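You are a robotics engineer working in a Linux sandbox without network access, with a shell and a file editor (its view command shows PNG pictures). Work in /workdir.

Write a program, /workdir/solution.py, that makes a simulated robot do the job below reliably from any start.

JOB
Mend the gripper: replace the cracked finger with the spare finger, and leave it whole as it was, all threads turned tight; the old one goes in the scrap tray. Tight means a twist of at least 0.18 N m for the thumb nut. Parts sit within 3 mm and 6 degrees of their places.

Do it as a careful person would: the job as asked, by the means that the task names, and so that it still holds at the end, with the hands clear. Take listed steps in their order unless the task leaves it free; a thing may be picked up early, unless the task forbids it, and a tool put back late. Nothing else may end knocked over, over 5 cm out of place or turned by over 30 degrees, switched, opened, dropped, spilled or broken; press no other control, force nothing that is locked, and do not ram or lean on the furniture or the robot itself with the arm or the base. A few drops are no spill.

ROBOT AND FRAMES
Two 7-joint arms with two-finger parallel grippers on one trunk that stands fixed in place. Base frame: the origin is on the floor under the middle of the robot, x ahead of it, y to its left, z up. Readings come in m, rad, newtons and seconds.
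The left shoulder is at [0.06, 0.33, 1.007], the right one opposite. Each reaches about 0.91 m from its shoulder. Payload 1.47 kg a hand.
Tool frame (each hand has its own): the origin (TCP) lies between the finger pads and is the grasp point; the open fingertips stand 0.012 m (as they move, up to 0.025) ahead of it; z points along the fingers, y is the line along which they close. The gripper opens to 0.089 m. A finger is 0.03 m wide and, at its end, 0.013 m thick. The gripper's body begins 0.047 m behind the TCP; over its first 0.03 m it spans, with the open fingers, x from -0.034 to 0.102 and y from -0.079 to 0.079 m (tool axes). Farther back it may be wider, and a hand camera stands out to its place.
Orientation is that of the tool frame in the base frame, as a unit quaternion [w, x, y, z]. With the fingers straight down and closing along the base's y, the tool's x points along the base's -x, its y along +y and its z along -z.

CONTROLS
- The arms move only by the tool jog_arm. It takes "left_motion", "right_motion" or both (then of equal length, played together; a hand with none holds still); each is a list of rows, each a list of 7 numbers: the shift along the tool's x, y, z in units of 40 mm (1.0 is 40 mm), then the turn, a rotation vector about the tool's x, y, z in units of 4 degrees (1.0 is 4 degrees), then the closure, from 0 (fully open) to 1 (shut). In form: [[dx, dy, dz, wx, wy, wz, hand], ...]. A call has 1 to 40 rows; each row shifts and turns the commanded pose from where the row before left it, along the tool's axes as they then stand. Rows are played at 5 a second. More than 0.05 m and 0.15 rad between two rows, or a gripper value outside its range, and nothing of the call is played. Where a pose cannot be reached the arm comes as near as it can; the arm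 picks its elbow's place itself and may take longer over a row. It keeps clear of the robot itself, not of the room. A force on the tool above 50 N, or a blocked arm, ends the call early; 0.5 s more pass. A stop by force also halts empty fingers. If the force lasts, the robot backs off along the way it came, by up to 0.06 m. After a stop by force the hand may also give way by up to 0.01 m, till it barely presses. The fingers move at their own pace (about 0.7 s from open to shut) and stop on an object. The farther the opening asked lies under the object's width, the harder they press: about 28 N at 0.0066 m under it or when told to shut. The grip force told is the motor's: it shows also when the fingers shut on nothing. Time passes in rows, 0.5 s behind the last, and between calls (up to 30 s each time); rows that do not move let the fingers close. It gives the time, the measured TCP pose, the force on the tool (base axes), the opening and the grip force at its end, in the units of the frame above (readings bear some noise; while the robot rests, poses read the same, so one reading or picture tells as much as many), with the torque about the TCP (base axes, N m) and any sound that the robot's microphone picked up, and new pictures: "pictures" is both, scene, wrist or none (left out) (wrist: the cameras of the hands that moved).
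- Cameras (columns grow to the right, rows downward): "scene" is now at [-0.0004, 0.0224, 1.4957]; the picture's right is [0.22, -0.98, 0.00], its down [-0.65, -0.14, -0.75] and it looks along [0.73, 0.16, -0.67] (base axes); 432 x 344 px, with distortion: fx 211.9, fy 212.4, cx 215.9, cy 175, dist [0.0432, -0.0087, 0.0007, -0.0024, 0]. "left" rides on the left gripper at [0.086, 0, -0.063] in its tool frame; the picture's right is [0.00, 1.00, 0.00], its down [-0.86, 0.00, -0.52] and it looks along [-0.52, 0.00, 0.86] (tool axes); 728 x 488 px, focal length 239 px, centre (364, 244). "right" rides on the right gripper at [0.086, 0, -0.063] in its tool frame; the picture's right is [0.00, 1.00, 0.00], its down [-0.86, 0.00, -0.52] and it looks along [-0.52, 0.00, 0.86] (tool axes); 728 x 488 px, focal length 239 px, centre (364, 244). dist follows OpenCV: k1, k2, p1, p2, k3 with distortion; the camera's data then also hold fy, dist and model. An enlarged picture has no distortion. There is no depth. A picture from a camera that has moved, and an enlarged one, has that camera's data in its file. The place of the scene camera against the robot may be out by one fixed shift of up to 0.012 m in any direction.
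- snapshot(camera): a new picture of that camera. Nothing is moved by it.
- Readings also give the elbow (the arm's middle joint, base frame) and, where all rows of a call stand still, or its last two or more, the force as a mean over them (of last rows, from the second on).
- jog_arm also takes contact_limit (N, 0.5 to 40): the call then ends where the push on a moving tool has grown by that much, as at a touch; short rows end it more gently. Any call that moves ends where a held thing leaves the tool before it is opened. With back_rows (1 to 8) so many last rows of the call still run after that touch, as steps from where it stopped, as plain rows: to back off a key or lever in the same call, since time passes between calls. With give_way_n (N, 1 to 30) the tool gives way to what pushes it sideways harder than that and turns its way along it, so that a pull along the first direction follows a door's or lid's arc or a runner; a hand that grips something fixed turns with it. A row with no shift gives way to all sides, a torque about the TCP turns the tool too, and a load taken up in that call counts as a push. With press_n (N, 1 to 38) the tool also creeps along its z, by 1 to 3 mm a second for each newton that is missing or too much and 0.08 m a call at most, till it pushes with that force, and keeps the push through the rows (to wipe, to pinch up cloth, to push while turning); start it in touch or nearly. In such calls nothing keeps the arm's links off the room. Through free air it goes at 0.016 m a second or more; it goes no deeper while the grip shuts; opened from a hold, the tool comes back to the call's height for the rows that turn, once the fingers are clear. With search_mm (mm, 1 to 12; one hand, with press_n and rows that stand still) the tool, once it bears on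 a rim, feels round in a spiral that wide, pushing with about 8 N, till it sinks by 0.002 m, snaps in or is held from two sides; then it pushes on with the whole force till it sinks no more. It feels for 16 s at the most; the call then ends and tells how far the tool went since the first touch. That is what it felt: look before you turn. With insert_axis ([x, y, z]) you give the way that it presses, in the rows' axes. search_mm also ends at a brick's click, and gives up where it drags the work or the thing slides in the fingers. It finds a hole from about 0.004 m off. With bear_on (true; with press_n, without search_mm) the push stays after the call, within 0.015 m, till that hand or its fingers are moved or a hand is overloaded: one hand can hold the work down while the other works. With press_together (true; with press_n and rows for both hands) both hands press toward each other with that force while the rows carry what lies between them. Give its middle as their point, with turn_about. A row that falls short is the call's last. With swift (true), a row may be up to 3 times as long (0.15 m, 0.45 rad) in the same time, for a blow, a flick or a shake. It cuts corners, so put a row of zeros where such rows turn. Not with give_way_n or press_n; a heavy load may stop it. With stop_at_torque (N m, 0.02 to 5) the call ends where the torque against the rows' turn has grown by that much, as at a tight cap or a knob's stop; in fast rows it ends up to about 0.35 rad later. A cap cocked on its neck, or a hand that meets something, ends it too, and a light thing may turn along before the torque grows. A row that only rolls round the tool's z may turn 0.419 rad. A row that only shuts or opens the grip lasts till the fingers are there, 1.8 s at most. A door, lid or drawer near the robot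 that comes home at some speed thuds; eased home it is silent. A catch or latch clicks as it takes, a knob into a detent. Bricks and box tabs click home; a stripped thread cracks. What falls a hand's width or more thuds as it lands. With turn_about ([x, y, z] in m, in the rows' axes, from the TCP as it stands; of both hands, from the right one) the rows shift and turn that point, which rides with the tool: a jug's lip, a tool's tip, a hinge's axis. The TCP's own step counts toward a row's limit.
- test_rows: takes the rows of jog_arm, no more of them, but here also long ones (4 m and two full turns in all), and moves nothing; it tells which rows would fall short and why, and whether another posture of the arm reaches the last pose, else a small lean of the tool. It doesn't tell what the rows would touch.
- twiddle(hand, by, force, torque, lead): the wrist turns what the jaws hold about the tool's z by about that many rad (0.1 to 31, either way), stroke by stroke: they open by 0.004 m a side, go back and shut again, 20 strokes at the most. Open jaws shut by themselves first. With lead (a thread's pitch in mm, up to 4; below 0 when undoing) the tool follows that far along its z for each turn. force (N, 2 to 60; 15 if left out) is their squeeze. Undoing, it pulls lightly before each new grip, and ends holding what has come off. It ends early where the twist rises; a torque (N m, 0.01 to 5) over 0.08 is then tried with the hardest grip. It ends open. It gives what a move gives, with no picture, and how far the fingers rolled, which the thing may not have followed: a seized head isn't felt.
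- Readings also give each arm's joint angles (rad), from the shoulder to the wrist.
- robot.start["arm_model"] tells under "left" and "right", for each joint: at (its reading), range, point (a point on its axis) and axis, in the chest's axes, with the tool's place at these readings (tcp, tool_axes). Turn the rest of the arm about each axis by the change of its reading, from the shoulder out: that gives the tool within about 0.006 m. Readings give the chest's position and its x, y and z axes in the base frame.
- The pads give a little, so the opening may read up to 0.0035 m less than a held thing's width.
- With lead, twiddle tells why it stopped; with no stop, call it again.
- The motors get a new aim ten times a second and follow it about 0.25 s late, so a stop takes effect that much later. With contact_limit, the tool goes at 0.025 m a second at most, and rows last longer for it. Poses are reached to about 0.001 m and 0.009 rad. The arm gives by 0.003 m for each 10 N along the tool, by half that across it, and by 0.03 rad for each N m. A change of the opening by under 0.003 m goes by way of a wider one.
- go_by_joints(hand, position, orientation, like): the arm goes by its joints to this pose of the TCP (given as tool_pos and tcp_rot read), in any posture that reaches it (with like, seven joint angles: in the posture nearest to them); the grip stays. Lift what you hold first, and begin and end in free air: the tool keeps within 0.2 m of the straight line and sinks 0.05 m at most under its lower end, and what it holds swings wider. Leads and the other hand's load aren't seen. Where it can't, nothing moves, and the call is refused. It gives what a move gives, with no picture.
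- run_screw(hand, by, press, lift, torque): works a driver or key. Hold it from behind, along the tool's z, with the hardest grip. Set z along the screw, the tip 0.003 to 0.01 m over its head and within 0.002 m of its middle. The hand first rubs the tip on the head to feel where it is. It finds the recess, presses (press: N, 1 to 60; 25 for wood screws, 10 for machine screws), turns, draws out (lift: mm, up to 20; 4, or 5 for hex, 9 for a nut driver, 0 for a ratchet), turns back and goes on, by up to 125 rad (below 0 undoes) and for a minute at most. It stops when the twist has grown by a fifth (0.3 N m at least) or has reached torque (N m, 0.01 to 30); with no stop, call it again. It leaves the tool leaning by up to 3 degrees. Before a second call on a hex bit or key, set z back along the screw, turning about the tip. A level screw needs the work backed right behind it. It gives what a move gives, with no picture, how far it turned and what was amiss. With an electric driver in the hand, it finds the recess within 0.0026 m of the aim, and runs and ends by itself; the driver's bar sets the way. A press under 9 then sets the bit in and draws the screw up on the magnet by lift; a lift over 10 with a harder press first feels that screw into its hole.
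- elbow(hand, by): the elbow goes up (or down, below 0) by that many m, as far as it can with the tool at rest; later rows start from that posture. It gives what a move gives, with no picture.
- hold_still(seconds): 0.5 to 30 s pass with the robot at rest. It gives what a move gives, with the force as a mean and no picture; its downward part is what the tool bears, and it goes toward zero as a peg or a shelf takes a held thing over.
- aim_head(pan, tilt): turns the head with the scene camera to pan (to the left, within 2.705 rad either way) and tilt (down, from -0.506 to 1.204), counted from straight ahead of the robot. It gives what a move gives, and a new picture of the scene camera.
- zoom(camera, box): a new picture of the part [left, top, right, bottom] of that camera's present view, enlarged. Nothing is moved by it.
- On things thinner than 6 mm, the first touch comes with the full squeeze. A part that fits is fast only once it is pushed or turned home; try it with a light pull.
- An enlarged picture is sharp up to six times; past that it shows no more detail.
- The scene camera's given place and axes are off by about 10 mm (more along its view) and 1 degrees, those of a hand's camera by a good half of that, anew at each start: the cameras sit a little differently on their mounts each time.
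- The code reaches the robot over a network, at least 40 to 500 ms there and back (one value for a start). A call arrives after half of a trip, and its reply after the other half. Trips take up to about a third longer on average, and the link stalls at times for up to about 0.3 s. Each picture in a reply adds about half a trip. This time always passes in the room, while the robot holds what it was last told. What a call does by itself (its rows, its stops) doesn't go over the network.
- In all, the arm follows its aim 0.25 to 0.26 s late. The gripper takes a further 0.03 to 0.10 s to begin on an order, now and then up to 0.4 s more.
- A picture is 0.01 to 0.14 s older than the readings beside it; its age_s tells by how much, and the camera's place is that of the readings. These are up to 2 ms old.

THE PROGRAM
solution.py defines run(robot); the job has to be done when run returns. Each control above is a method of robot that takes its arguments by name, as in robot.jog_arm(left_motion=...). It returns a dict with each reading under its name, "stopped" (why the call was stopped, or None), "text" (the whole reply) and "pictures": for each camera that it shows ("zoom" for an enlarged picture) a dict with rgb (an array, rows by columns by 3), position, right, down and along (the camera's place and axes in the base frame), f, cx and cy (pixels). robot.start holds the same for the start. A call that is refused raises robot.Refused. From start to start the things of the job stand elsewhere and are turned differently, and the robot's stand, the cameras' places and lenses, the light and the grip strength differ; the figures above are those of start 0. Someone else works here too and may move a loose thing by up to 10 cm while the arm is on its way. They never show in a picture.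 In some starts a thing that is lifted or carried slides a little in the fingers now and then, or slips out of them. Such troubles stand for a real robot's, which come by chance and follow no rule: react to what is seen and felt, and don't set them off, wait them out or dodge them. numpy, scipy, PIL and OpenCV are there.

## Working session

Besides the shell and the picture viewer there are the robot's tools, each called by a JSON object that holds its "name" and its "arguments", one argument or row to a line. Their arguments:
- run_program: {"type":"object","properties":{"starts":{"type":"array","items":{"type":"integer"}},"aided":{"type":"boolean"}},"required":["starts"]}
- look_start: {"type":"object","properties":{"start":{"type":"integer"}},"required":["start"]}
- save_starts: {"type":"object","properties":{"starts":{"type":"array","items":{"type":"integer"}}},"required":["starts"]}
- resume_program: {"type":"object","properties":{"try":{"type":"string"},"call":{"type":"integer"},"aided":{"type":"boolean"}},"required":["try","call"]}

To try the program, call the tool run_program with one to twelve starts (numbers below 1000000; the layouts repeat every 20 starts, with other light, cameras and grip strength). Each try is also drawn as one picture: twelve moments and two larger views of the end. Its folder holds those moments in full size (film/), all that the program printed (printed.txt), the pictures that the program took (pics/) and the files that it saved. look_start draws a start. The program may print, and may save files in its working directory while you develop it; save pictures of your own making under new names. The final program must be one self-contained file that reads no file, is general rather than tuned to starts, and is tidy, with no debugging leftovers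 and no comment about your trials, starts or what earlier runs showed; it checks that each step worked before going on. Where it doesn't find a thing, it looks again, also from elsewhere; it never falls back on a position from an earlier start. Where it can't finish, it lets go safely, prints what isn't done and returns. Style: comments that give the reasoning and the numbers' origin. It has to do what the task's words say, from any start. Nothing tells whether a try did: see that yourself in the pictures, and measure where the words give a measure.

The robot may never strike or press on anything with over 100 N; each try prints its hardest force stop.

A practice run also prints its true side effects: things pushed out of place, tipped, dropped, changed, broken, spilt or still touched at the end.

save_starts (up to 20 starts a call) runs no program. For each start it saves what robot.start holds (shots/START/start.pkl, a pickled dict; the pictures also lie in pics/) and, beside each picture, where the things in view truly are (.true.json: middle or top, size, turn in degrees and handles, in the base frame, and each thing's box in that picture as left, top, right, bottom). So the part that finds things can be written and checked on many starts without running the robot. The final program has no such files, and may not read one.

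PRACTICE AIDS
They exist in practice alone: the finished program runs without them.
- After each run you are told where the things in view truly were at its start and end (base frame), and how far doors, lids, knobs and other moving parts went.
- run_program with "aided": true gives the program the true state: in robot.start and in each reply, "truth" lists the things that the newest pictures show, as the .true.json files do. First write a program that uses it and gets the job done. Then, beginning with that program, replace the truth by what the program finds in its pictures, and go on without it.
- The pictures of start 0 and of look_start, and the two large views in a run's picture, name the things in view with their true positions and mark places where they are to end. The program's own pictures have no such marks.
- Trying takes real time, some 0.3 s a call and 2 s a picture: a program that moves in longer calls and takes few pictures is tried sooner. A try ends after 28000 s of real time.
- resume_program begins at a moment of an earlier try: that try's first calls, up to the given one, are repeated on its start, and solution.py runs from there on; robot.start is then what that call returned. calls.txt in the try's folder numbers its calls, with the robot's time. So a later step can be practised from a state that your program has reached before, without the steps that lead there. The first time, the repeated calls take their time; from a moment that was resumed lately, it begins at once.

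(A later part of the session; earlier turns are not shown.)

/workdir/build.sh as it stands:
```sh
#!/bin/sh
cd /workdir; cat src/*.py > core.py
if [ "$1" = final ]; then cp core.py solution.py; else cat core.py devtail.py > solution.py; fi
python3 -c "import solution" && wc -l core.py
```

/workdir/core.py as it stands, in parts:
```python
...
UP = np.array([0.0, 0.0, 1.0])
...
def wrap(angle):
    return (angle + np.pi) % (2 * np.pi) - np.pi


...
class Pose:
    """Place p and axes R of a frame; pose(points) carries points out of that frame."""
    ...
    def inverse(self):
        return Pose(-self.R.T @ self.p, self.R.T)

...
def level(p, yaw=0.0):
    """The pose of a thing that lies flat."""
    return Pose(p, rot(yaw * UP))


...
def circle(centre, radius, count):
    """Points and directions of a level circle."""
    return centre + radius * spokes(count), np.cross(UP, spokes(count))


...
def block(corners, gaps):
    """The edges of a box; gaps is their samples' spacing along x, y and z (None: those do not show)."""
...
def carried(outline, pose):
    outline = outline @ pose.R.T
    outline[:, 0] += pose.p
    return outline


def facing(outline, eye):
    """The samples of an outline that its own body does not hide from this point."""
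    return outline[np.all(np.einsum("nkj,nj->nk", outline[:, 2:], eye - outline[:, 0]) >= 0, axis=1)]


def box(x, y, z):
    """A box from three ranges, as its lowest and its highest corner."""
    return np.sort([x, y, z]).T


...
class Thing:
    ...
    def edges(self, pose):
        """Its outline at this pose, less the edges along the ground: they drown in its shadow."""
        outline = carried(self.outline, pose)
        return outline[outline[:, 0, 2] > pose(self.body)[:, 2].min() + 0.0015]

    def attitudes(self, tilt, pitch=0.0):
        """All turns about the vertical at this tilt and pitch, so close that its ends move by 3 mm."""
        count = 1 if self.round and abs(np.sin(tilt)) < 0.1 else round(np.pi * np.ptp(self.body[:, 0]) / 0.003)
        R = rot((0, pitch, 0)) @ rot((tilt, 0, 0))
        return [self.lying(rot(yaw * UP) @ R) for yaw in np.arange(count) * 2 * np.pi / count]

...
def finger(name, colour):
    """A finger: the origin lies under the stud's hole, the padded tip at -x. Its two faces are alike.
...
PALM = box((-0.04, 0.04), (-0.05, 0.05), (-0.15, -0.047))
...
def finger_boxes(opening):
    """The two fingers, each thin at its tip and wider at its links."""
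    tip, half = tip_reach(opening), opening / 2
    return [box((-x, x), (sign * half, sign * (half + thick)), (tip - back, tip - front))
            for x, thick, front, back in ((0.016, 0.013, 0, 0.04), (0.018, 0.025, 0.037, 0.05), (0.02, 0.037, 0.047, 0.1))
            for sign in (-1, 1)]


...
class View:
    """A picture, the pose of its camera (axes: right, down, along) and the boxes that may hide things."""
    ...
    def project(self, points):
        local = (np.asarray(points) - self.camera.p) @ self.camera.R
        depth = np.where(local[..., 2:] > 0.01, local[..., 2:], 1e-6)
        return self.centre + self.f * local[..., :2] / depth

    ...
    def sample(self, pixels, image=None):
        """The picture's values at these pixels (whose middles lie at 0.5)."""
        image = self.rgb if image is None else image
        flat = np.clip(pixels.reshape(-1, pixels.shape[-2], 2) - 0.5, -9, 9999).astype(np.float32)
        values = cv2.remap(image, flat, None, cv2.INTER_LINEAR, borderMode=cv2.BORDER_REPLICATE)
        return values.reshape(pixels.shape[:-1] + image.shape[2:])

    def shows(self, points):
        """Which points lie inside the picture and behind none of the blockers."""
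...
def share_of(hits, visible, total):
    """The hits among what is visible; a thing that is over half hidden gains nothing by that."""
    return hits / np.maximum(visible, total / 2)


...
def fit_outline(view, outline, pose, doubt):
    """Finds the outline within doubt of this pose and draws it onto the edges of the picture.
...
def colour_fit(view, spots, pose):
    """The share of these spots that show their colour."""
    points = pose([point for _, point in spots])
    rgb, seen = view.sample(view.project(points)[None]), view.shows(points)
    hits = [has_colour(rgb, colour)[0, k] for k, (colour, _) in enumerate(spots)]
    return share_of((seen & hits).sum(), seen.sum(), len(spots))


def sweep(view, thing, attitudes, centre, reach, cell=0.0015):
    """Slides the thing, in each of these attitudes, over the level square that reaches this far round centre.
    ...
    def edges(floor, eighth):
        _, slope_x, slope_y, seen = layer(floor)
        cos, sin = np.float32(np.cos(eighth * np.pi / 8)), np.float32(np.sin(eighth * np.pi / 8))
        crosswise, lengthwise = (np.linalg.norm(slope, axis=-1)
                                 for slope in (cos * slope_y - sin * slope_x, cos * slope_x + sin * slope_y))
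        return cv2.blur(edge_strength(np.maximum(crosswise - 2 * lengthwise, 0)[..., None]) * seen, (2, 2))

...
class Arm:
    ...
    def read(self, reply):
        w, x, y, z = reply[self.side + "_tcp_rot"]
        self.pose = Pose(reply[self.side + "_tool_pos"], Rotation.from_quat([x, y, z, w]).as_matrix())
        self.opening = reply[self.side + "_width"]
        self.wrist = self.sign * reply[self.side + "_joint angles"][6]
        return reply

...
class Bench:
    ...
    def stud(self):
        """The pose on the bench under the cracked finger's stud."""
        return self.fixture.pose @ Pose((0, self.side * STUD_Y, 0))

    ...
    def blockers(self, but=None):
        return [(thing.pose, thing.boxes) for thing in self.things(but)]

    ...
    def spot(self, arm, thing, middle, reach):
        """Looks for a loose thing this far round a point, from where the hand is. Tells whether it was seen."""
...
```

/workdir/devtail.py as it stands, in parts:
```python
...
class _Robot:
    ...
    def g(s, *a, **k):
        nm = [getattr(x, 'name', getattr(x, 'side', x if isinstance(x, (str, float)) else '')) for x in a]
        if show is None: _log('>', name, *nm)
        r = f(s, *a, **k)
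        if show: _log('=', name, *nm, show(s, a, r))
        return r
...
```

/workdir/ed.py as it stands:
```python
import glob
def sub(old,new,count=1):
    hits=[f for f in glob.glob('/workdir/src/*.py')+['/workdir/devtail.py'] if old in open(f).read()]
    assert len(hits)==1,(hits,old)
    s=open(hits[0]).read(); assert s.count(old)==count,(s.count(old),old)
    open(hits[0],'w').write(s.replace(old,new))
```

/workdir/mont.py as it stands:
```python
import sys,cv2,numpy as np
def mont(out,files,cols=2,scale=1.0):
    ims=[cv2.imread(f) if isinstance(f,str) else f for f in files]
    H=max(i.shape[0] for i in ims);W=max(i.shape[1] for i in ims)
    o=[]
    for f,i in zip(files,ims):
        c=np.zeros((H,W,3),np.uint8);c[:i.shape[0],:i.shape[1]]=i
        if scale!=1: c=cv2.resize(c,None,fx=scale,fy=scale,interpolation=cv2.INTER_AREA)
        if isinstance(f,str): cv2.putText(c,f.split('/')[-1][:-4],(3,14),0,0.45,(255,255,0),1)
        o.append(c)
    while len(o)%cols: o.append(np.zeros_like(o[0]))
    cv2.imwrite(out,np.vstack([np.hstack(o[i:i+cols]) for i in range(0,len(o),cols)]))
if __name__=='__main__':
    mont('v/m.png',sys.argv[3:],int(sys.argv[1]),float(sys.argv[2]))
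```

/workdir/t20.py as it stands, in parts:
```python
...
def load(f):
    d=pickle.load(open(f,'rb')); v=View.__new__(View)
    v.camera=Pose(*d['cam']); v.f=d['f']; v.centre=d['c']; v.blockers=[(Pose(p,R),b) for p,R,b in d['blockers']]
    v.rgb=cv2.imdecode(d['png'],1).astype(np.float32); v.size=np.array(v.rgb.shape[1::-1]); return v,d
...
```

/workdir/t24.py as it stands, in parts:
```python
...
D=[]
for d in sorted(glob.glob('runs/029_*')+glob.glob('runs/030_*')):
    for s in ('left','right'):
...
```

```bash
cd /workdir; for d in runs/031_*; do echo $d; grep -E 'DROP|RESULT' $d/log.txt | cut -c1-5,13-130 | sed 's/  */ /g'; done
```

```text
runs/031_start100
[ 75 DROP cracked finger [ 39.2 251.5 37.4] y23.8 t0.3
[ 84 RESULT ok cracked finger [ 39.3 255.7 3.9] y-4.2 t0.1 75 9
[ 91 DROP cracked finger [ 38.8 214.8 35.6] y-8.5 t0.2
[100 RESULT ok cracked finger [ 46.9 176.3 0.6] y0.7 t0.1 91 9
[107 DROP cracked finger [ 8.2 38. 93.9] y0.4 t0.3
[344 RESULT FAIL the cracked finger was not found [-227.2 34.1 8.1] y0.2 t7.7
[350 DROP spare finger [-15.6 -3.9 84. ] y-7.1 t0.4
[401 RESULT ok spare finger [-41.2 -11.9 46.7] y19.7 t32.4 350 51
[409 DROP spare finger [ -6.8 -30.3 84.4] y-22.0 t0.2
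[435 RESULT ok spare finger [ 11.3 -95.4 0.1] y10.3 t0.2 409 26
runs/031_start102
[ 80 DROP cracked finger [ 0.3 37. 95.5] y9.6 t0.5
[353 RESULT ok cracked finger [18.9 -0.2 67.7] y2.2 t87.0 80 273
[359 DROP cracked finger [10. 50.3 94.3] y9.6 t0.4
[401 RESULT ok cracked finger [ 8.1 41.4 10.5] y14.6 t7.0 359 42
[410 DROP cracked finger [14.4 76.8 92.7] y-15.3 t0.2
[433 RESULT ok cracked finger [ 63.8 163.7 -0.3] y14.3 t0.1 410 23
[439 DROP cracked finger [ 33.5 183.5 37.7] y-25.7 t0.2
[469 RESULT ok cracked finger [ 42.7 200.3 -1. ] y56.0 t0.1 439 30
[475 DROP cracked finger [-12.2 52.4 93.4] y-2.7 t0.3
[536 RESULT ok cracked finger [-10.1 47.5 6.6] y15.6 t5.2 475 61
runs/031_start105
[ 78 DROP cracked finger [-20.7 34.2 95.2] y13.9 t0.3
[364 RESULT FAIL the cracked finger was not found [-351.9 -73. 13. ] y145.6 t90.0
[371 DROP spare finger [ -2.9 -27.5 84.9] y-7.7 t0.1
[395 RESULT ok spare finger [ -1.5 -70.6 -0.1] y-12.1 t0.2 371 24
[401 DROP spare finger [-22.2 0.3 85.8] y-11.3 t0.3
[434 RESULT ok spare finger [-24.9 0.3 51.2] y-17.9 t0.3 401 33
[440 DROP spare finger [ 2.9 -33.4 83.5] y10.6 t0.3
[464 RESULT ok spare finger [ 17.4 -43.7 8.6] y45.2 t7.3 440 24
[470 DROP spare finger [-25.5 -13. 84.4] y-22.5 t0.2
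[562 RESULT ok spare finger [-131.2 -28.7 29.3] y-116.8 t18.7 470 92
runs/031_start107
[ 82 DROP cracked finger [-18.4 82.6 93.6] y-4.4 t0.3
[109 RESULT ok cracked finger [-56.6 111.6 3.3] y-49.0 t0.2 82 27
[115 DROP cracked finger [19.7 43.8 98.5] y9.9 t0.0
[618 RESULT ok cracked finger [-9.8 30.3 19.3] y23.5 t87.9 115 503
[625 DROP cracked finger [ 10.8 110.4 93.3] y5.0 t0.2
[652 RESULT ok cracked finger [ 29.2 116. 11.7] y11.1 t13.2 625 27
[661 DROP spare finger [-7.3 -0.4 84.7] y-21.2 t0.3
[670 RESULT ok spare finger [-177.7 59.1 0. ] y138.5 t0.2 661 9
[677 DROP spare finger [ -1.8 -23.5 87.9] y-4.0 t0.0
[703 RESULT ok spare finger [ -8.8 -136.7 0.3] y-79.9 t0.1 677 26
runs/031_start115
[ 89 DROP cracked finger [-2.7 25.9 97.5] y-9.4 t0.6
[585 RESULT FAIL the cracked finger was not found [-18.2 18.1 1.3] y-3.0 t18.3
[611 RESULT FAIL no pick [ -72.7 -215.1 -0.3] y165.7 t0.1
runs/031_start116
[ 73 DROP cracked finger [13.2 22.7 94.1] y-16.8 t0.3
[ 83 RESULT FAIL the cracked finger lies where no hand can get at it [ 8.1 59.4 6. ] y8.6 t5.9
[ 91 DROP spare finger [-14.2 -9.7 84.7] y-13.6 t0.3
[134 RESULT ok spare finger [-44.1 1.1 44.4] y8.2 t32.0 91 43
[140 DROP spare finger [ 5.2 -27.4 85.9] y12.2 t0.3
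[165 RESULT ok spare finger [ -8.2 -31.4 11.4] y80.0 t10.7 140 25
[171 DROP spare finger [ 6.8 -24.8 85.2] y19.5 t0.4
[218 RESULT ok spare finger [ 4.6 -71.5 -0.3] y-30.6 t0.2 171 47
[224 DROP spare finger [ -1.3 -24.2 84.6] y15.9 t0.4
[253 RESULT ok spare finger [ 52.9 -106.2 -0.2] y-30.2 t0.1 224 29
```

```bash
cd /workdir && cat > t25.py <<'E'
import pickle,glob,re,os,numpy as np,cv2
from core import *
np.set_printoptions(precision=2,suppress=True,linewidth=200)
old=finger('x','grey'); P=np.array([p for _,p in old.spots]); R=[]
for d in sorted(glob.glob('runs/02[4679]_*')+glob.glob('runs/03[01]_*')):
    T=open(d+'/log.txt').read(); m=re.search(r'stud \[([^]]*)\] (\S+)',T); stud=level(np.array(m.group(1).split(),float)/1e3,np.radians(float(m.group(2))))
    Z=sorted(glob.glob(d+'/pics/*_zoom.png'))
    for n,side,xyz,y,t in re.findall(r'\[ *(\d+) +[\d.]+\] = measure (\w+) cracked finger +(?:0\.[7-9]\d|1\.00) \[([^]]*)\] y(\S+) t(\S+)',T):
        if float(t)>6: continue
        D=pickle.load(open(d+f'/fit{int(n):03d}.pkl','rb')); z=Z[D['z']-1]
        v=View.__new__(View); v.camera=Pose(*D['cam']); v.f=D['f']; v.centre=D['c']; v.blockers=[(Pose(p,Rr),b) for p,Rr,b in D['blockers']]
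        v.rgb=cv2.imread(z)[...,::-1].astype(np.float32); v.size=np.array(v.rgb.shape[1::-1])
        W=sorted(glob.glob(d+f'/pics/*_{side}.png')); w=[f for f in W if f<z][-1]
        pose=stud@level(np.array(xyz.split(),float)/1e3,np.radians(float(y))); pts=pose(P); seen=v.shows(pts)
        row=[]
        for f in (w,W[0]):
            palm=cv2.imread(f)[-20:,250:480,::-1].mean((0,1)); c=v.sample(v.project(pts)[None])*(palm.mean()/palm).astype(np.float32)
            h=cv2.cvtColor(c/255,cv2.COLOR_RGB2HSV)[0]
            row+=[share_of((seen&(h[:,0]>5)&(h[:,0]<70)&(h[:,1]>0.06)&(h[:,1]<0.35)).sum(),seen.sum(),8),np.median(h[seen,0]),np.median(h[seen,1])]
        R.append(row+[colour_fit(v,old.spots,pose)])
        if min(row[0],row[3])<0.7: print(d,n,np.array(R[-1]),seen.sum(),xyz)
R=np.array(R); print(len(R)); print(np.percentile(R,[0,1,5,50,95,99,100],axis=0))
E
python3 t25.py
```

```text
runs/026_start1 82 [ 1.   36.43  0.15  0.62 24.89  0.09  1.  ] 8  2.4 -0.8 84.3
214
[[ 0.75 27.17  0.09  0.62 19.79  0.08  0.75]
 [ 0.75 28.11  0.09  0.75 24.07  0.08  0.75]
 [ 0.86 30.33  0.1   0.83 27.72  0.09  0.88]
 [ 1.   35.71  0.14  1.   34.4   0.14  1.  ]
 [ 1.   44.11  0.17  1.   39.22  0.17  1.  ]
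 [ 1.   46.89  0.17  1.   40.94  0.2   1.  ]
 [ 1.   48.28  0.17  1.   42.69  0.21  1.  ]]
```

```bash
cd /workdir && grep -E "measure .* cracked" runs/031_start100/log.txt runs/031_start105/log.txt runs/031_start115/log.txt runs/031_start107/log.txt runs/031_start102/log.txt | grep -v None | awk '{print}' | sed 's/runs.031_//; s/log.txt//; s/= measure//; s/cracked finger//; s/  */ /g' | grep -vE " (left|right) (0\.[789].|1.00) \[" | cut -c1-170; cat > t26.py <<'E'
import pickle,glob,numpy as np,cv2
from core import *
from mont import mont
ims=[]
for f in ['runs/031_start100/pics/000_left.png','runs/030_start115/pics/108_right.png','runs/030_start115/pics/133_left.png']+[sorted(glob.glob(f'runs/{d}/pics/*_{s}.png'))[k] for d,s,k in (('031_start100','left',8),('031_start105','left',9),('031_start107','left',4),('030_start108','right',2),('030_start116','right',4),('031_start102','left',7))]:
    im=cv2.imread(f)[...,::-1].astype(np.float32); s=f.split('_')[-1]
    W=np.array([cv2.imread(w)[-20:,250:480,::-1].mean((0,1)) for w in sorted(glob.glob(f[:f.rindex('/')]+'/*_'+s)) if w<=f]); g=np.median(W.mean(1,keepdims=True)/W,axis=0)
    b=cv2.GaussianBlur(im*g.astype(np.float32),(0,0),0.8); h=cv2.cvtColor(b/255,cv2.COLOR_RGB2HSV)
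    o=b[...,::-1].clip(0,255).astype(np.uint8); ok=(h[...,1]>0.07)&(h[...,1]<0.35)&(h[...,2]>0.15)
    o[ok&(h[...,0]>10)&(h[...,0]<=24)]=(255,0,0); o[ok&(h[...,0]>24)&(h[...,0]<65)]=(0,255,0)
    ims.append(o)
mont('v/m.png',ims,3,0.6)
E
python3 t26.py
```

```text
start100/:[ 84 289.1] left 0.16 0.22 s0.58 0.91 [ 39.3 255.7 3.9] y-4.2 t0.1
start100/:[100 310.2] left 0.11 0.19 s0.59 0.87 [ 46.9 176.3 0.6] y0.7 t0.1
start100/:[136 332.1] left 0.00 0.40 s0.34 0.50 0.25 s0.31 0.04 0.01 s0.28 0.21 0.23 s0.49 0.60 0.78 [-56.8 16.2 21.5] y-177.6 t93.6
start100/:[146 350.3] left 0.41 0.55 s0.32 0.21 0.51 s0.44 0.34 0.28 s0.42 0.36 0.34 s0.42 0.30 0.44 [-63.1 16.1 13. ] y-177.4 t90.0
start100/:[156 369.8] left 0.60 0.18 s0.35 0.35 1.00 [-271.8 105.1 3.9] y89.5 t34.3
start100/:[180 412.2] left 0.00 0.00 s0.45 0.36 0.42 s0.31 0.31 0.19 s0.30 0.45 0.27 s0.52 0.49 0.72 [-87.4 14.2 17.1] y-177.2 t90.4
start100/:[190 421.1] left 0.23 0.54 s0.30 0.18 0.32 s0.56 0.62 0.60 s0.43 0.51 0.51 s0.40 0.13 0.24 [-227.2 34.1 8.1] y0.2 t7.7
start105/:[144 312.7] left 0.05 0.65 s0.30 0.08 0.42 s0.39 0.16 0.52 s0.36 0.32 0.38 s0.36 0.07 0.22 [-170.8 7.8 20.1] y-171.5 t38.1
start105/:[225 463.9] left 0.10 0.44 s0.26 0.02 0.12 s0.37 0.11 0.21 s0.33 0.17 0.27 s0.31 0.59 0.56 [-351.9 -73. 13. ] y145.6 t90.0
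start115/:[313 475.5] right 0.20 0.21 s0.36 0.00 0.30 s0.40 0.42 0.29 s0.37 0.09 0.18 s0.31 0.37 0.72 [15.2 27.7 4.7] y-3.1 t15.6
start115/:[328 531.5] left 0.11 0.10 s0.41 0.25 0.66 s0.39 0.19 0.81 [-284.2 74.8 9.6] y-84.7 t17.9
start115/:[355 567.6] left 0.00 0.00 s0.39 0.42 0.46 s0.32 0.27 0.89 [17.1 23.4 10.3] y-4.0 t12.4
start115/:[411 630.6] right 0.59 s0.27 0.23 0.32 s0.21 s0.35 0.18 0.19 s0.31 0.07 0.08 s0.31 0.24 0.16 [11.9 18.1 1.5] y-3.0 t18.3
start107/:[ 91 285.4] right 0.11 0.21 s0.59 0.85 [-56.6 111.6 3.3] y-49.0 t0.2
start107/:[565 579.8] right 0.04 0.22 s0.26 0.17 0.15 s0.30 0.22 0.34 s0.30 0.10 0.48 s0.29 0.09 0.22 [-9.8 30.3 19.3] y23.5 t87.9
start107/:[575 612.0] right 0.10 0.06 s0.27 0.19 0.18 s0.37 0.18 0.30 s0.33 0.19 0.11 s0.30 0.06 0.02 [-11.1 29.6 13. ] y23.5 t89.9
start107/:[595 650.6] left 0.59 0.66 s0.33 0.47 0.59 s0.26 0.13 0.15 s0.26 0.05 0.06 s0.39 0.56 0.75 [-6.8 31.6 24.5] y24.3 t87.4
start107/:[603 656.7] left 0.52 0.66 s0.34 0.47 0.56 s0.28 0.17 0.22 s0.27 0.06 0.32 s0.41 0.55 0.81 [-5.7 31.8 24. ] y24.0 t87.8
start107/:[608 672.3] left 0.63 0.63 [-22.3 43.3 31. ] y23.9 t90.0
start107/:[611 678.1] left 0.62 0.62 [ 73. 290.2 44.7] y14.7 t30.1
start107/:[618 686.3] left 0.05 0.42 s0.44 0.64 0.78 [ 85.8 255. 0.9] y27.2 t0.5
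start107/:[634 710.9] left 0.14 0.15 s0.36 0.39 0.83 [ 29.2 116. 11.7] y11.1 t13.2
start107/:[645 740.4] right 0.12 0.73 [ 34. 143.9 4.8] y18.3 t20.7
start107/:[652 756.5] left 0.06 0.06 s0.53 0.93 [ 93.2 181.2 0.6] y12.5 t0.0
start102/:[207 384.9] left 0.35 0.15 s0.32 0.11 0.38 s0.35 0.23 0.31 s0.35 0.13 0.20 s0.34 0.08 0.48 [18.9 -0.2 67.7] y2.2 t87.0
start102/:[266 444.1] right 0.07 0.22 s0.30 0.12 0.20 s0.52 0.13 0.57 s0.45 0.08 0.67 s0.42 0.01 0.00 [17.3 0.7 80.9] y3.3 t86.6
start102/:[332 509.4] left 0.10 0.36 s0.34 0.01 0.20 s0.43 0.00 0.60 s0.39 0.18 0.22 s0.36 0.17 0.26 [ 6.7 1.2 83.5] y8.0 t85.5
start102/:[338 555.0] left 0.24 0.27 s0.39 0.41 0.40 s0.32 0.31 0.33 s0.28 0.40 0.75 [-8.3 33.9 8.4] y52.7 t8.5
start102/:[341 566.4] left 0.64 0.82 [-7.9 33.5 5.5] y52.8 t5.2
start102/:[346 583.0] left 0.68 0.66 [-52.3 34. 18.5] y52.9 t6.5
start102/:[368 618.1] left 0.22 0.31 s0.36 0.27 0.93 [ 8.1 41.4 10.5] y14.6 t7.0
start102/:[386 649.0] left 0.53 0.81 [-19.4 40.4 7.4] y14.7 t4.7
start102/:[391 665.5] right 0.58 0.89 [-18. 38.9 7.3] y14.6 t5.8
start102/:[419 721.2] left 0.00 0.16 s0.52 0.88 [ 63.8 163.7 -0.3] y14.3 t0.1
start102/:[449 769.7] left 0.06 0.10 s0.50 0.29 0.20 s0.46 0.82 [ 42.7 200.3 -1. ] y56.0 t0.1
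start102/:[484 838.3] left 0.17 0.29 s0.53 0.60 0.85 [-10.1 47.5 6.6] y15.6 t5.2
start102/:[508 888.6] left 0.06 0.14 s0.55 0.89 [-39.2 36. 1.1] y13.7 t0.4
start102/:[523 911.0] left 0.06 0.22 s0.53 0.89 [-39.1 36.3 0.6] y12.4 t0.3
```

View /workdir/v/m.png

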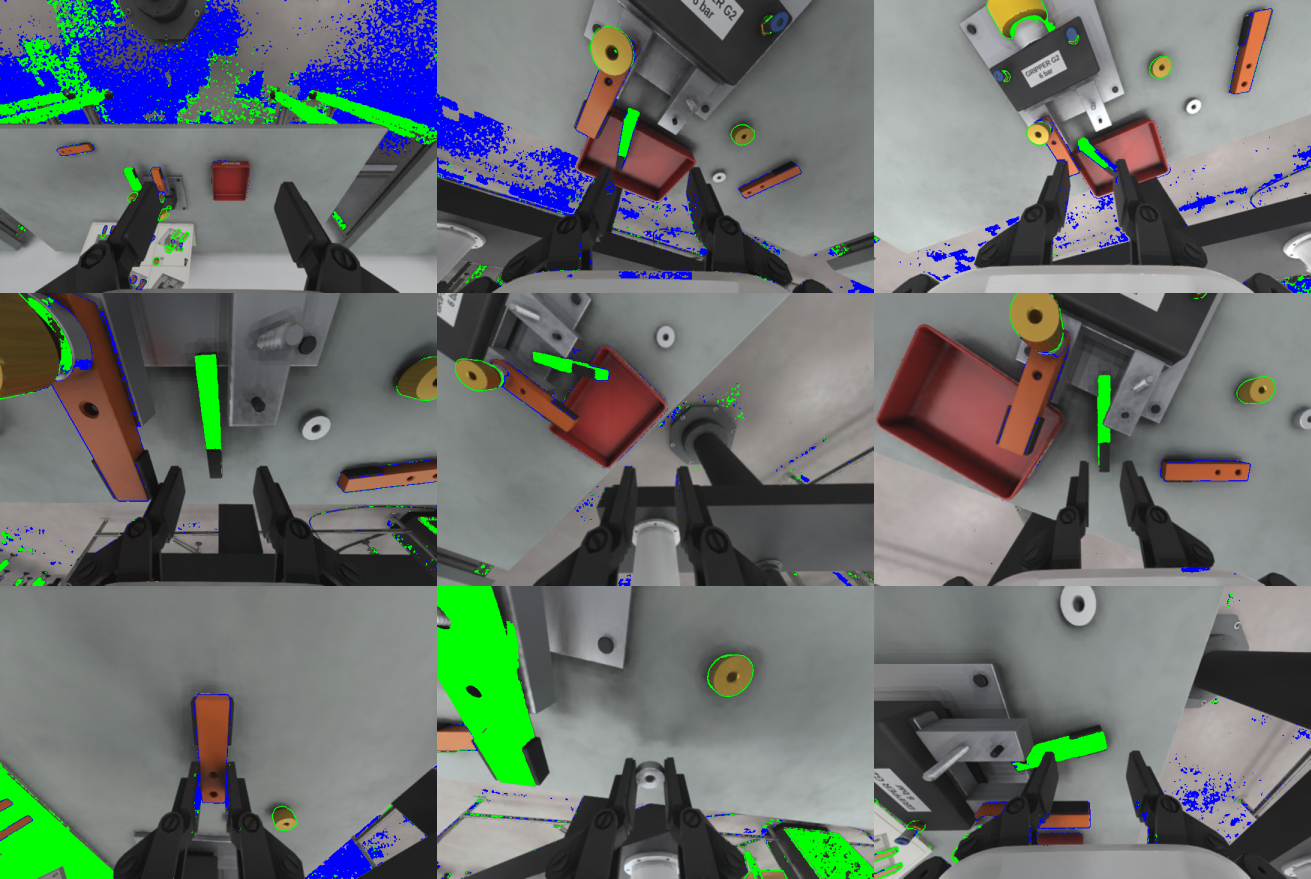

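```bash
cd /workdir && cat > t27.py <<'E'
import pickle,glob,re,os,numpy as np,cv2
from core import *
np.set_printoptions(precision=2,suppress=True,linewidth=200)
P=np.array([(x,y,0.009) for x in (-0.06,-0.076) for y in (-0.0117,0.0117)]); R=[]
for d in sorted(glob.glob('runs/02[479]_*')+glob.glob('runs/030_*')):
    T=open(d+'/log.txt').read(); m=re.search(r'stud \[([^]]*)\] (\S+)',T); stud=level(np.array(m.group(1).split(),float)/1e3,np.radians(float(m.group(2))))
    Z=sorted(glob.glob(d+'/pics/*_zoom.png'))
    for n,side,xyz,y,t in re.findall(r'\[ *(\d+) +[\d.]+\] = measure (\w+) \w+ finger +(?:0\.[7-9]\d|1\.00) \[([^]]*)\] y(\S+) t(\S+)',T):
        if float(t)>1: continue
        D=pickle.load(open(d+f'/fit{int(n):03d}.pkl','rb')); z=Z[D['z']-1]
        v=View.__new__(View); v.camera=Pose(*D['cam']); v.f=D['f']; v.centre=D['c']; v.blockers=[(Pose(p,Rr),b) for p,Rr,b in D['blockers']]
        v.rgb=cv2.imread(z)[...,::-1].astype(np.float32); v.size=np.array(v.rgb.shape[1::-1])
        pose=stud@level(np.array(xyz.split(),float)/1e3,np.radians(float(y))); pts=pose(P); seen=v.shows(pts)
        val=v.sample(v.project(pts)[None])[0].max(1)/255
        R+=list(val[seen])
R=np.array(R); print(len(R)); print(np.percentile(R,[0,5,25,50,60,70,75,80,90,95,100]))
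E
python3 t27.py
```

```text
1178
[0.07 0.12 0.17 0.22 0.24 0.25 0.26 0.27 0.3  0.33 0.86]
```

```bash
cd /workdir && cat > t28.py <<'E'
import glob,numpy as np,cv2
from mont import mont
F=sorted(glob.glob('shots/*/pics/000_left.png')+glob.glob('shots/*/pics/000_right.png')+glob.glob('runs/0*/pics/000_left.png')+glob.glob('runs/0*/pics/000_right.png'))
seen=set(); S=[]
for f in F:
    k=(f.split('/')[1].split('start')[-1],f[-8:])
    if k in seen: continue
    seen.add(k); im=cv2.imread(f); S.append((im[-20:,250:480].mean(),f,im[-60:,180:550]))
S.sort(key=lambda s:s[0]); print(len(S),[round(s[0]) for s in S])
mont('v/m.png',[s[2] for s in S[:24]+S[-6:]],3,1.0)
E
python3 t28.py
```

```text
92 [105, 107, 119, 124, 130, 130, 132, 132, 135, 136, 137, 137, 137, 138, 138, 139, 143, 144, 147, 148, 150, 152, 154, 156, 157, 157, 158, 158, 158, 159, 160, 161, 161, 161, 163, 165, 166, 167, 168, 169, 169, 169, 169, 171, 174, 174, 175, 175, 176, 176, 177, 177, 179, 181, 181, 181, 181, 182, 182, 184, 184, 186, 186, 186, 187, 187, 187, 187, 188, 190, 190, 190, 191, 192, 192, 193, 193, 194, 194, 195, 195, 198, 198, 199, 200, 201, 205, 210, 213, 214, 230, 231]
```

View /workdir/v/m.png

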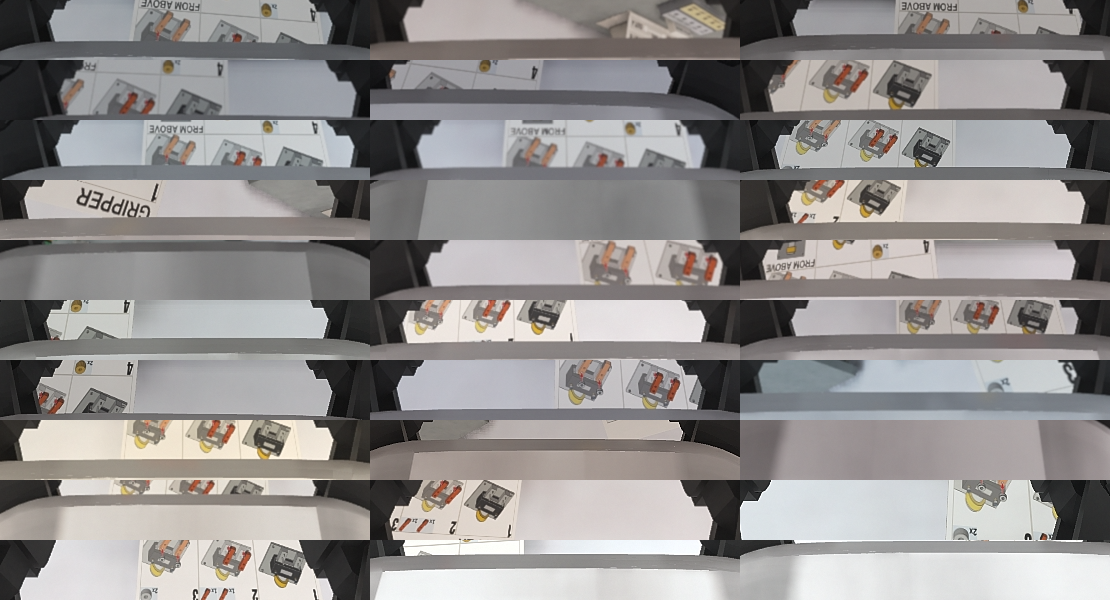

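```bash
cd /workdir && cat > t25.py <<'E'
import pickle,glob,re,os,functools,numpy as np,cv2
from core import *
np.set_printoptions(precision=2,suppress=True,linewidth=200)
old=finger('x','grey'); P=np.array([p for _,p in old.spots]); R=[]
@functools.lru_cache(None)
def tint(f):
    im=cv2.resize(cv2.imread(f)[...,::-1].astype(np.float32),None,fx=0.125,fy=0.125,interpolation=cv2.INTER_AREA).reshape(-1,3)+1
    return np.median(im/im.mean(1,keepdims=True),axis=0)
B=np.array([(x,y,0) for x in (-0.02,0.03) for y in (-0.05,-0.04,-0.03)])
for d in sorted(glob.glob('runs/02[4679]_*')+glob.glob('runs/03[01]_*')):
    T=open(d+'/log.txt').read(); m=re.search(r'stud \[([^]]*)\] (\S+)',T); stud=level(np.array(m.group(1).split(),float)/1e3,np.radians(float(m.group(2))))
    Z=sorted(glob.glob(d+'/pics/*_zoom.png'))
    for n,side,xyz,y,t in re.findall(r'\[ *(\d+) +[\d.]+\] = measure (\w+) cracked finger +(?:0\.[7-9]\d|1\.00) \[([^]]*)\] y(\S+) t(\S+)',T):
        if float(t)>6: continue
        D=pickle.load(open(d+f'/fit{int(n):03d}.pkl','rb')); z=Z[D['z']-1]
        v=View.__new__(View); v.camera=Pose(*D['cam']); v.f=D['f']; v.centre=D['c']; v.blockers=[(Pose(p,Rr),b) for p,Rr,b in D['blockers']]
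        v.rgb=cv2.imread(z)[...,::-1].astype(np.float32); v.size=np.array(v.rgb.shape[1::-1])
        W=[f for f in sorted(glob.glob(d+f'/pics/*_{side}.png')) if f<z]
        pose=stud@level(np.array(xyz.split(),float)/1e3,np.radians(float(y))); pts=pose(P); seen=v.shows(pts)
        row=[]
        for ws in (W,W[:1],W[-1:]):
            c=v.sample(v.project(pts)[None])/np.median([tint(w) for w in ws],axis=0).astype(np.float32)
            h=cv2.cvtColor(c/255,cv2.COLOR_RGB2HSV)[0]
            row+=[share_of((seen&(h[:,0]>18)&(h[:,0]<65)&(h[:,1]>0.06)&(h[:,1]<0.35)).sum(),seen.sum(),8),np.median(h[seen,0]),np.median(h[seen,1])]
        R.append(row)
        if min(row[0],row[3],row[6])<0.7: print(d,n,np.array(R[-1]),seen.sum(),xyz)
R=np.array(R); print(len(R)); print(np.percentile(R,[0,1,5,50,95,99,100],axis=0))
E
python3 t25.py
```

```text
214
[[ 0.75 25.21  0.11  0.75 29.76  0.11  0.75 23.96  0.1 ]
 [ 0.83 25.89  0.11  0.75 30.56  0.11  0.76 24.68  0.1 ]
 [ 0.88 27.23  0.14  0.88 31.91  0.12  0.88 25.56  0.12]
 [ 1.   31.14  0.16  1.   35.74  0.14  1.   30.49  0.16]
 [ 1.   36.13  0.17  1.   38.78  0.16  1.   38.66  0.17]
 [ 1.   37.6   0.18  1.   39.61  0.17  1.   46.13  0.18]
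 [ 1.   41.09  0.18  1.   40.34  0.17  1.   49.31  0.18]]
```

```bash
cd /workdir && python3 - <<'E'
from ed import sub
sub('''# Hue in degrees: unlike brightness it hardly changes with the light or a camera's colour cast.
HUES = {"red": (-25, 8), "orange": (9, 32), "brass": (30, 64), "blue": (195, 245)}


def has_colour(rgb, colour):
    hue, saturation, value = np.moveaxis(cv2.cvtColor(rgb / np.float32(255), cv2.COLOR_RGB2HSV), -1, 0)
    if colour == "grey":
        return (saturation < 0.4) & (value > 0.15)
    low, high = HUES[colour]
    return (saturation > 0.35) & ((hue - low) % 360 < high - low)
''','''# Ranges of hue (degrees), saturation and brightness. The first two hardly change with the light.
COLOURS = {"red": ((-25, 8), (0.35, 1), (0, 2)),
           "orange": ((9, 32), (0.35, 1), (0, 2)),
           "brass": ((30, 64), (0.35, 1), (0, 2)),
           "blue": ((195, 245), (0.35, 1), (0, 2)),
           "beige": ((22, 64), (0.06, 0.35), (0.15, 2)),
           "grey": ((-30, 330), (0, 0.4), (0.15, 2)),
           "black": ((-30, 330), (0, 1), (0, 0.33))}


def has_colour(rgb, colour):
    hsv = cv2.cvtColor(rgb / np.float32(255), cv2.COLOR_RGB2HSV)
    hsv[..., 0] = (hsv[..., 0] + 30) % 360 - 30
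    low, high = np.transpose(COLOURS[colour])
    return np.all((hsv >= low) & (hsv <= high), axis=-1)
''')
sub('''for x in (0.007, -0.009, -0.015, -0.034, -0.042, -0.05, -0.065, -0.077)]
''','''for x in (0.007, -0.009, -0.015, -0.034, -0.042, -0.05, -0.065, -0.077)]
    spots += [("black", (x, y, 0.009)) for x in (-0.06, -0.076) for y in (-0.0117, 0.0117)]
''')
sub('finger("cracked finger", "grey")','finger("cracked finger", "beige")')
sub('''the cracked one has faded to grey.
        spots = [spot for spot in self.spare.spots if spot[1][0] < -0.02]
''','''the cracked one has faded to beige.
        spots = [(colour, point) for colour, point in self.spare.spots if colour == "orange" and point[0] < -0.02]
''')
sub('''        self.mount = self.pose.inverse() @ self.wide.camera
''','''        soft = cv2.blur(self.wide.rgb, (8, 8)) + 1  # most of the room is grey, so its tint is the camera's cast
        self.tint = np.median(soft / soft.mean(axis=2, keepdims=True), axis=(0, 1))
        self.mount = self.pose.inverse() @ self.wide.camera
''')
sub('''        return View(picture, self.wide.camera, [(self.pose, [PALM, *finger_boxes(self.opening)]), *blockers])
''','''        view = View(picture, self.wide.camera, [(self.pose, [PALM, *finger_boxes(self.opening)]), *blockers])
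        view.rgb /= self.tint
        return view
''')
sub("view.rgb.astype(np.uint8)[..., ::-1].copy()","view.rgb.clip(0, 255).astype(np.uint8)[..., ::-1].copy()")
sub("cv2.imencode('.png', view.rgb.astype(np.uint8))","cv2.imencode('.png', view.rgb.clip(0, 255).astype(np.uint8))")
E
./build.sh
cat > t20.py <<'E'
import pickle,sys,time,glob,itertools,numpy as np,cv2
from core import *
from mont import mont
np.set_printoptions(precision=1,suppress=True,linewidth=200)
def load(f):
    d=pickle.load(open(f,'rb')); v=View.__new__(View)
    v.camera=Pose(*d['cam']); v.f=d['f']; v.centre=d['c']; v.blockers=[(Pose(p,R),b) for p,R,b in d['blockers']]
    v.rgb=cv2.imdecode(d['png'],1).astype(np.float32); v.size=np.array(v.rgb.shape[1::-1]); return v,d
ims=[]
for f in sys.argv[1:]:
    v,d=load(f); part=finger('x','beige' if 'crack' in d['name'] else 'orange'); fx=v.blockers[1][0]
    if int(f[5:8])<32:
        soft=cv2.blur(v.rgb,(8,8))+1; v.rgb/=np.median(soft/soft.mean(2,keepdims=True),axis=(0,1))*np.float32([0.99,1.005,1.005])
    t=time.time(); C=[]
    c0=fx((-0.03,0,0))
    for (h,pitch),tilt in itertools.product([(0,0),(0.056,0)]+[(0,p) for p in (0.4,-0.4,0.8,-0.8,1.15,-1.15)],part.rests):
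        for g,s in itertools.islice(sweep(v,part,part.attitudes(tilt,pitch),c0+h*UP,0.11),2): C.append((s,h,tilt,pitch,g))
    C.sort(key=lambda c:-c[0]); print(f,d['name'],f'{time.time()-t:.0f}s',sum(c[0]>0.25 for c in C))
    im=v.rgb.clip(0,255).astype(np.uint8)[...,::-1].copy()
    for k,(s,h,tilt,pitch,g) in enumerate(C[:4]):
        print(f'  {s:.2f} h{h} t{tilt:.1f} p{pitch}',fx.inverse()(g(part.middle))*1e3,round(np.degrees(wrap(g.yaw-fx.yaw))))
        if k<1:
            for q in v.project(facing(part.edges(g),v.camera.p)[:,0]): cv2.circle(im,(int(q[0]),int(q[1])),0,[(0,255,0),(255,0,255)][k],-1)
    c=v.project(C[0][4](part.middle)).clip((120,110),(608,378)).astype(int); ims.append(cv2.resize(im[c[1]-110:c[1]+110,c[0]-120:c[0]+120],None,fx=1.7,fy=1.7))
mont('v/m.png',ims,3,1)
E
ls runs/031_start100/sweep1[01]* runs/031_start105/sweep0[89]* runs/031_start107/sweep12* runs/031_start115/sweep09* runs/031_start102/sweep08*
```

```text
1541 core.py
runs/031_start100/sweep115.pkl
runs/031_start102/sweep088.pkl
runs/031_start105/sweep086.pkl
runs/031_start107/sweep123.pkl
runs/031_start115/sweep097.pkl
```

```bash
cd /workdir && python3 t20.py runs/030_start115/sweep093.pkl runs/030_start115/sweep117.pkl runs/027_start9/sweep330.pkl runs/027_start9/sweep350.pkl runs/031_start100/sweep115.pkl runs/031_start102/sweep088.pkl runs/031_start105/sweep086.pkl runs/031_start107/sweep123.pkl runs/031_start115/sweep097.pkl
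```

```text
runs/030_start115/sweep093.pkl cracked finger 11s 16
  0.39 h0 t1.6 p0.8 [-79.5  -2.7  41.8] -166
  0.38 h0 t1.6 p-0.4 [-82.5  -4.1  30.9] 14
  0.37 h0 t0.0 p1.15 [-43.4   9.1  46.7] -163
  0.36 h0 t1.6 p0.4 [-84.   -4.1  28.1] -166
runs/030_start115/sweep117.pkl cracked finger 12s 8
  0.36 h0 t1.6 p-0.4 [-85.5  -5.6  30.9] 10
  0.32 h0 t1.6 p-0.8 [-79.6  -7.2  43.8] 0
  0.29 h0 t0.0 p0.4 [-79.5  -1.2  24.4] -170
  0.28 h0 t1.6 p0.4 [-87.   -4.1  28.1] -170
runs/027_start9/sweep330.pkl cracked finger 11s 3
  0.30 h0 t0.0 p-0.8 [-40.2  78.   39. ] -81
  0.28 h0 t0.0 p0.8 [-41.7  76.5  39. ] 99
  0.25 h0 t1.6 p1.15 [51.1 37.2 48.4] -170
  0.24 h0 t0.0 p1.15 [34.5 -6.2 46.7] 180
runs/027_start9/sweep350.pkl cracked finger 11s 3
  0.32 h0 t0.0 p-0.8 [-41.7  78.   39. ] -81
  0.28 h0 t0.0 p0.8 [-41.7  78.   39. ] 99
  0.26 h0 t1.6 p1.15 [ 55.4 -40.8  48.4] 180
  0.25 h0 t1.6 p-0.8 [-37.2  78.   43.8] -81
runs/031_start100/sweep115.pkl cracked finger 11s 17
  0.53 h0 t1.6 p0.8 [-6.1 -9.1 41.8] -177
  0.44 h0 t1.6 p1.15 [13.5 -7.7 48.4] 180
  0.40 h0 t1.6 p0.8 [13.5 -7.7 41.8] -177
  0.37 h0 t1.6 p0.4 [ -6.1 -10.6  28.1] -177
runs/031_start102/sweep088.pkl cracked finger 11s 9
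  0.45 h0 t1.6 p-1.15 [-0.  -7.5 49.6] 11
  0.36 h0 t1.6 p1.15 [-3.  -7.5 48.4] -169
  0.35 h0 t0.0 p-1.15 [10.5  1.5 46.7] 7
  0.32 h0 t0.0 p1.15 [ 6.  -0.  46.7] -173
runs/031_start105/sweep086.pkl cracked finger 12s 17
  0.55 h0 t1.6 p1.15 [-6.7  0.  48.4] -161
  0.52 h0 t1.6 p-1.15 [ 2.9  3.2 49.6] 19
  0.37 h0 t1.6 p1.15 [-31.  -13.8  48.4] -161
  0.36 h0 t1.6 p0.4 [-23.6  -8.5  28.1] -154
runs/031_start107/sweep123.pkl cracked finger 11s 17
  0.46 h0 t1.6 p1.15 [-60.  -25.5  48.4] 14
  0.44 h0 t1.6 p-1.15 [-60.  -25.5  49.6] -166
  0.38 h0 t1.6 p-0.8 [-27.  -16.5  43.8] -162
  0.35 h0 t1.6 p0 [-40.5 -25.5  13. ] 21
runs/031_start115/sweep097.pkl cracked finger 11s 24
  0.47 h0 t1.6 p0.8 [ 10.4 -15.2  41.8] 176
  0.41 h0.056 t1.6 p0 [  2.9 -13.7  69. ] 176
  0.39 h0 t0.0 p-0.4 [-19.5  -9.1  24.4] -4
  0.39 h0 t1.6 p1.15 [10.5 -7.7 48.4] 159
```

View /workdir/v/m.png

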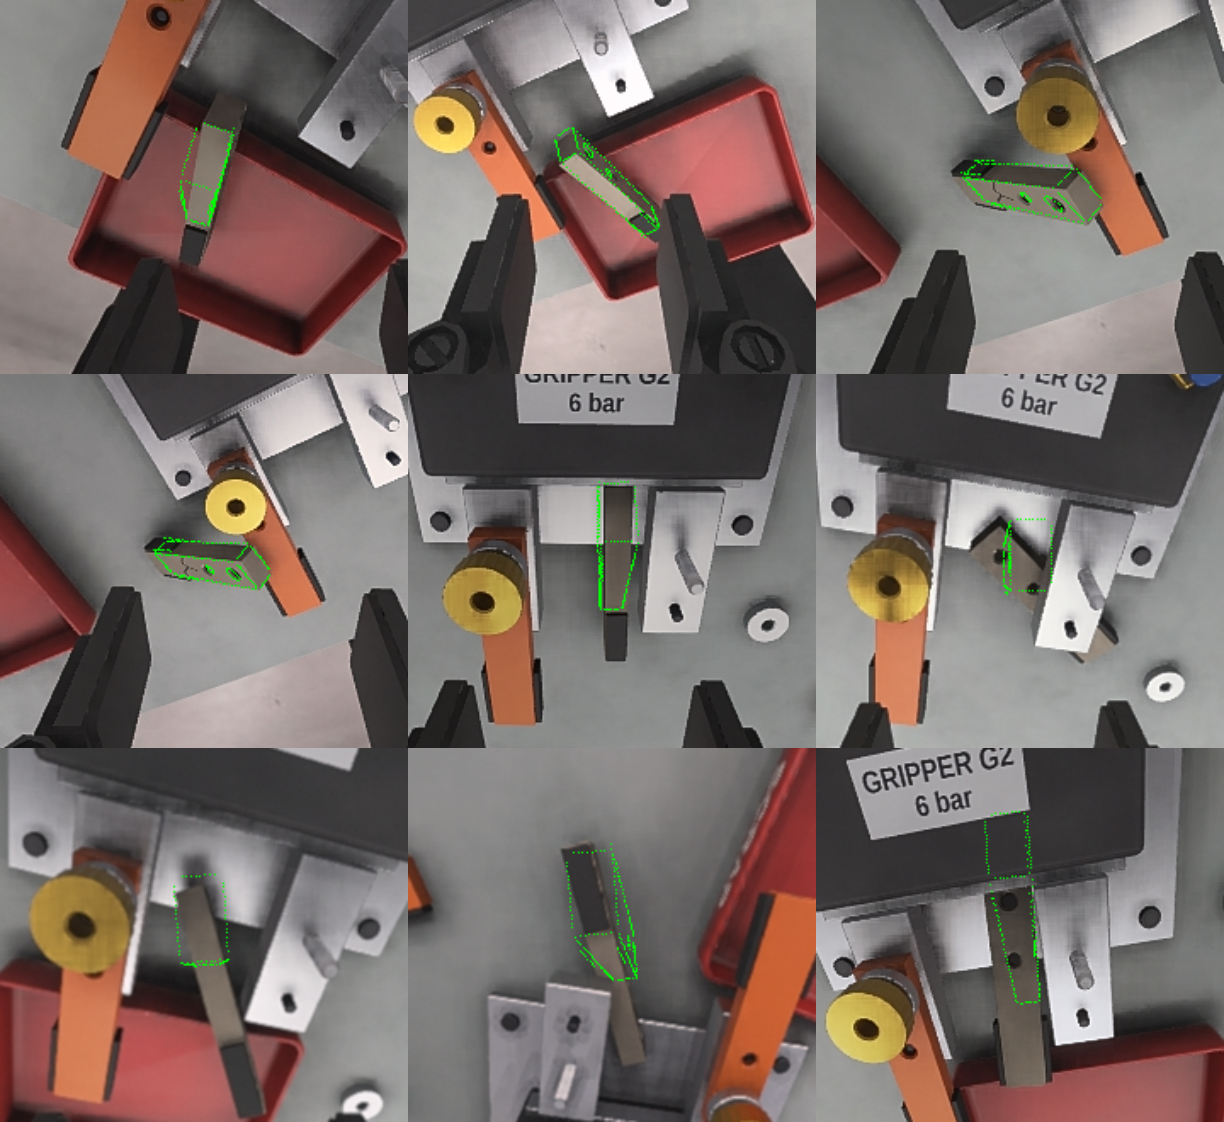

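```bash
cd /workdir && cat > t29.py <<'E'
import pickle,glob,re,numpy as np,cv2
from core import *
np.set_printoptions(precision=2,suppress=True,linewidth=200)
A=finger('x','orange'); B=finger('x','orange')
B.outline=np.vstack([A.outline,block(box((-0.083,-0.053),(-0.0129,0.0129),(0.001,0.011)),(None,None,0.001))])
R=[];rng=np.random.default_rng(0)
for d in sorted(glob.glob('runs/029_*')):
    T=open(d+'/log.txt').read(); m=re.search(r'stud \[([^]]*)\] (\S+)',T); stud=level(np.array(m.group(1).split(),float)/1e3,np.radians(float(m.group(2))))
    Z=sorted(glob.glob(d+'/pics/*_zoom.png'))
    for n,side,xyz,y,t in re.findall(r'\[ *(\d+) +[\d.]+\] = measure (\w+) \w+ finger +(?:0\.[6-9]\d|1\.00) \[([^]]*)\] y(\S+) t(\S+)',T):
        if float(t)>1: continue
        D=pickle.load(open(d+f'/fit{int(n):03d}.pkl','rb')); z=Z[D['z']-1]
        v=View.__new__(View); v.camera=Pose(*D['cam']); v.f=D['f']; v.centre=D['c']; v.blockers=[(Pose(p,Rr),b) for p,Rr,b in D['blockers']]
        v.rgb=cv2.imread(z)[...,::-1].astype(np.float32); v.size=np.array(v.rgb.shape[1::-1])
        pose=stud@level(np.array(xyz.split(),float)/1e3,np.radians(float(y)))
        r=[fit_outline(v,carried(P.edges(pose),pose.inverse()),pose,(0.003,0.003,0.002,0.02,0.02,0.03)) for P in (A,B)]
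        R.append([r[0][1],r[1][1],r[1][1]-r[0][1],*(r[0][0].inverse()@r[1][0]).p*1e3])
R=np.array(R); print(len(R)); print(np.percentile(R,[0,5,25,50,75,95,100],axis=0))
E
python3 t29.py; d=runs/031_start100; python3 mont.py 2 0.8 $d/fit136.jpg $d/fit136b.jpg $d/fit139.jpg runs/031_start107/fit608.jpg 2>&1 | tail -1; ls $d | grep -E 'fit1(1[5-9]|3[4-9]).*jpg' | tr '\n' ' '
```

```text
97
[[ 0.69  0.66 -0.18 -0.37 -0.74 -0.51]
 [ 0.77  0.73 -0.14 -0.05 -0.01 -0.  ]
 [ 0.81  0.8   0.    0.   -0.    0.  ]
 [ 0.85  0.84  0.    0.    0.    0.  ]
 [ 0.92  0.9   0.    0.    0.    0.02]
 [ 0.98  0.98  0.01  0.04  0.01  0.07]
 [ 1.    1.    0.03  0.51  0.34  0.79]]
fit116.jpg fit116b.jpg fit117.jpg fit117b.jpg fit118.jpg fit118b.jpg fit119.jpg fit119b.jpg fit134.jpg fit134b.jpg fit135.jpg fit135b.jpg fit136.jpg fit136b.jpg fit139.jpg fit139b.jpg 
```

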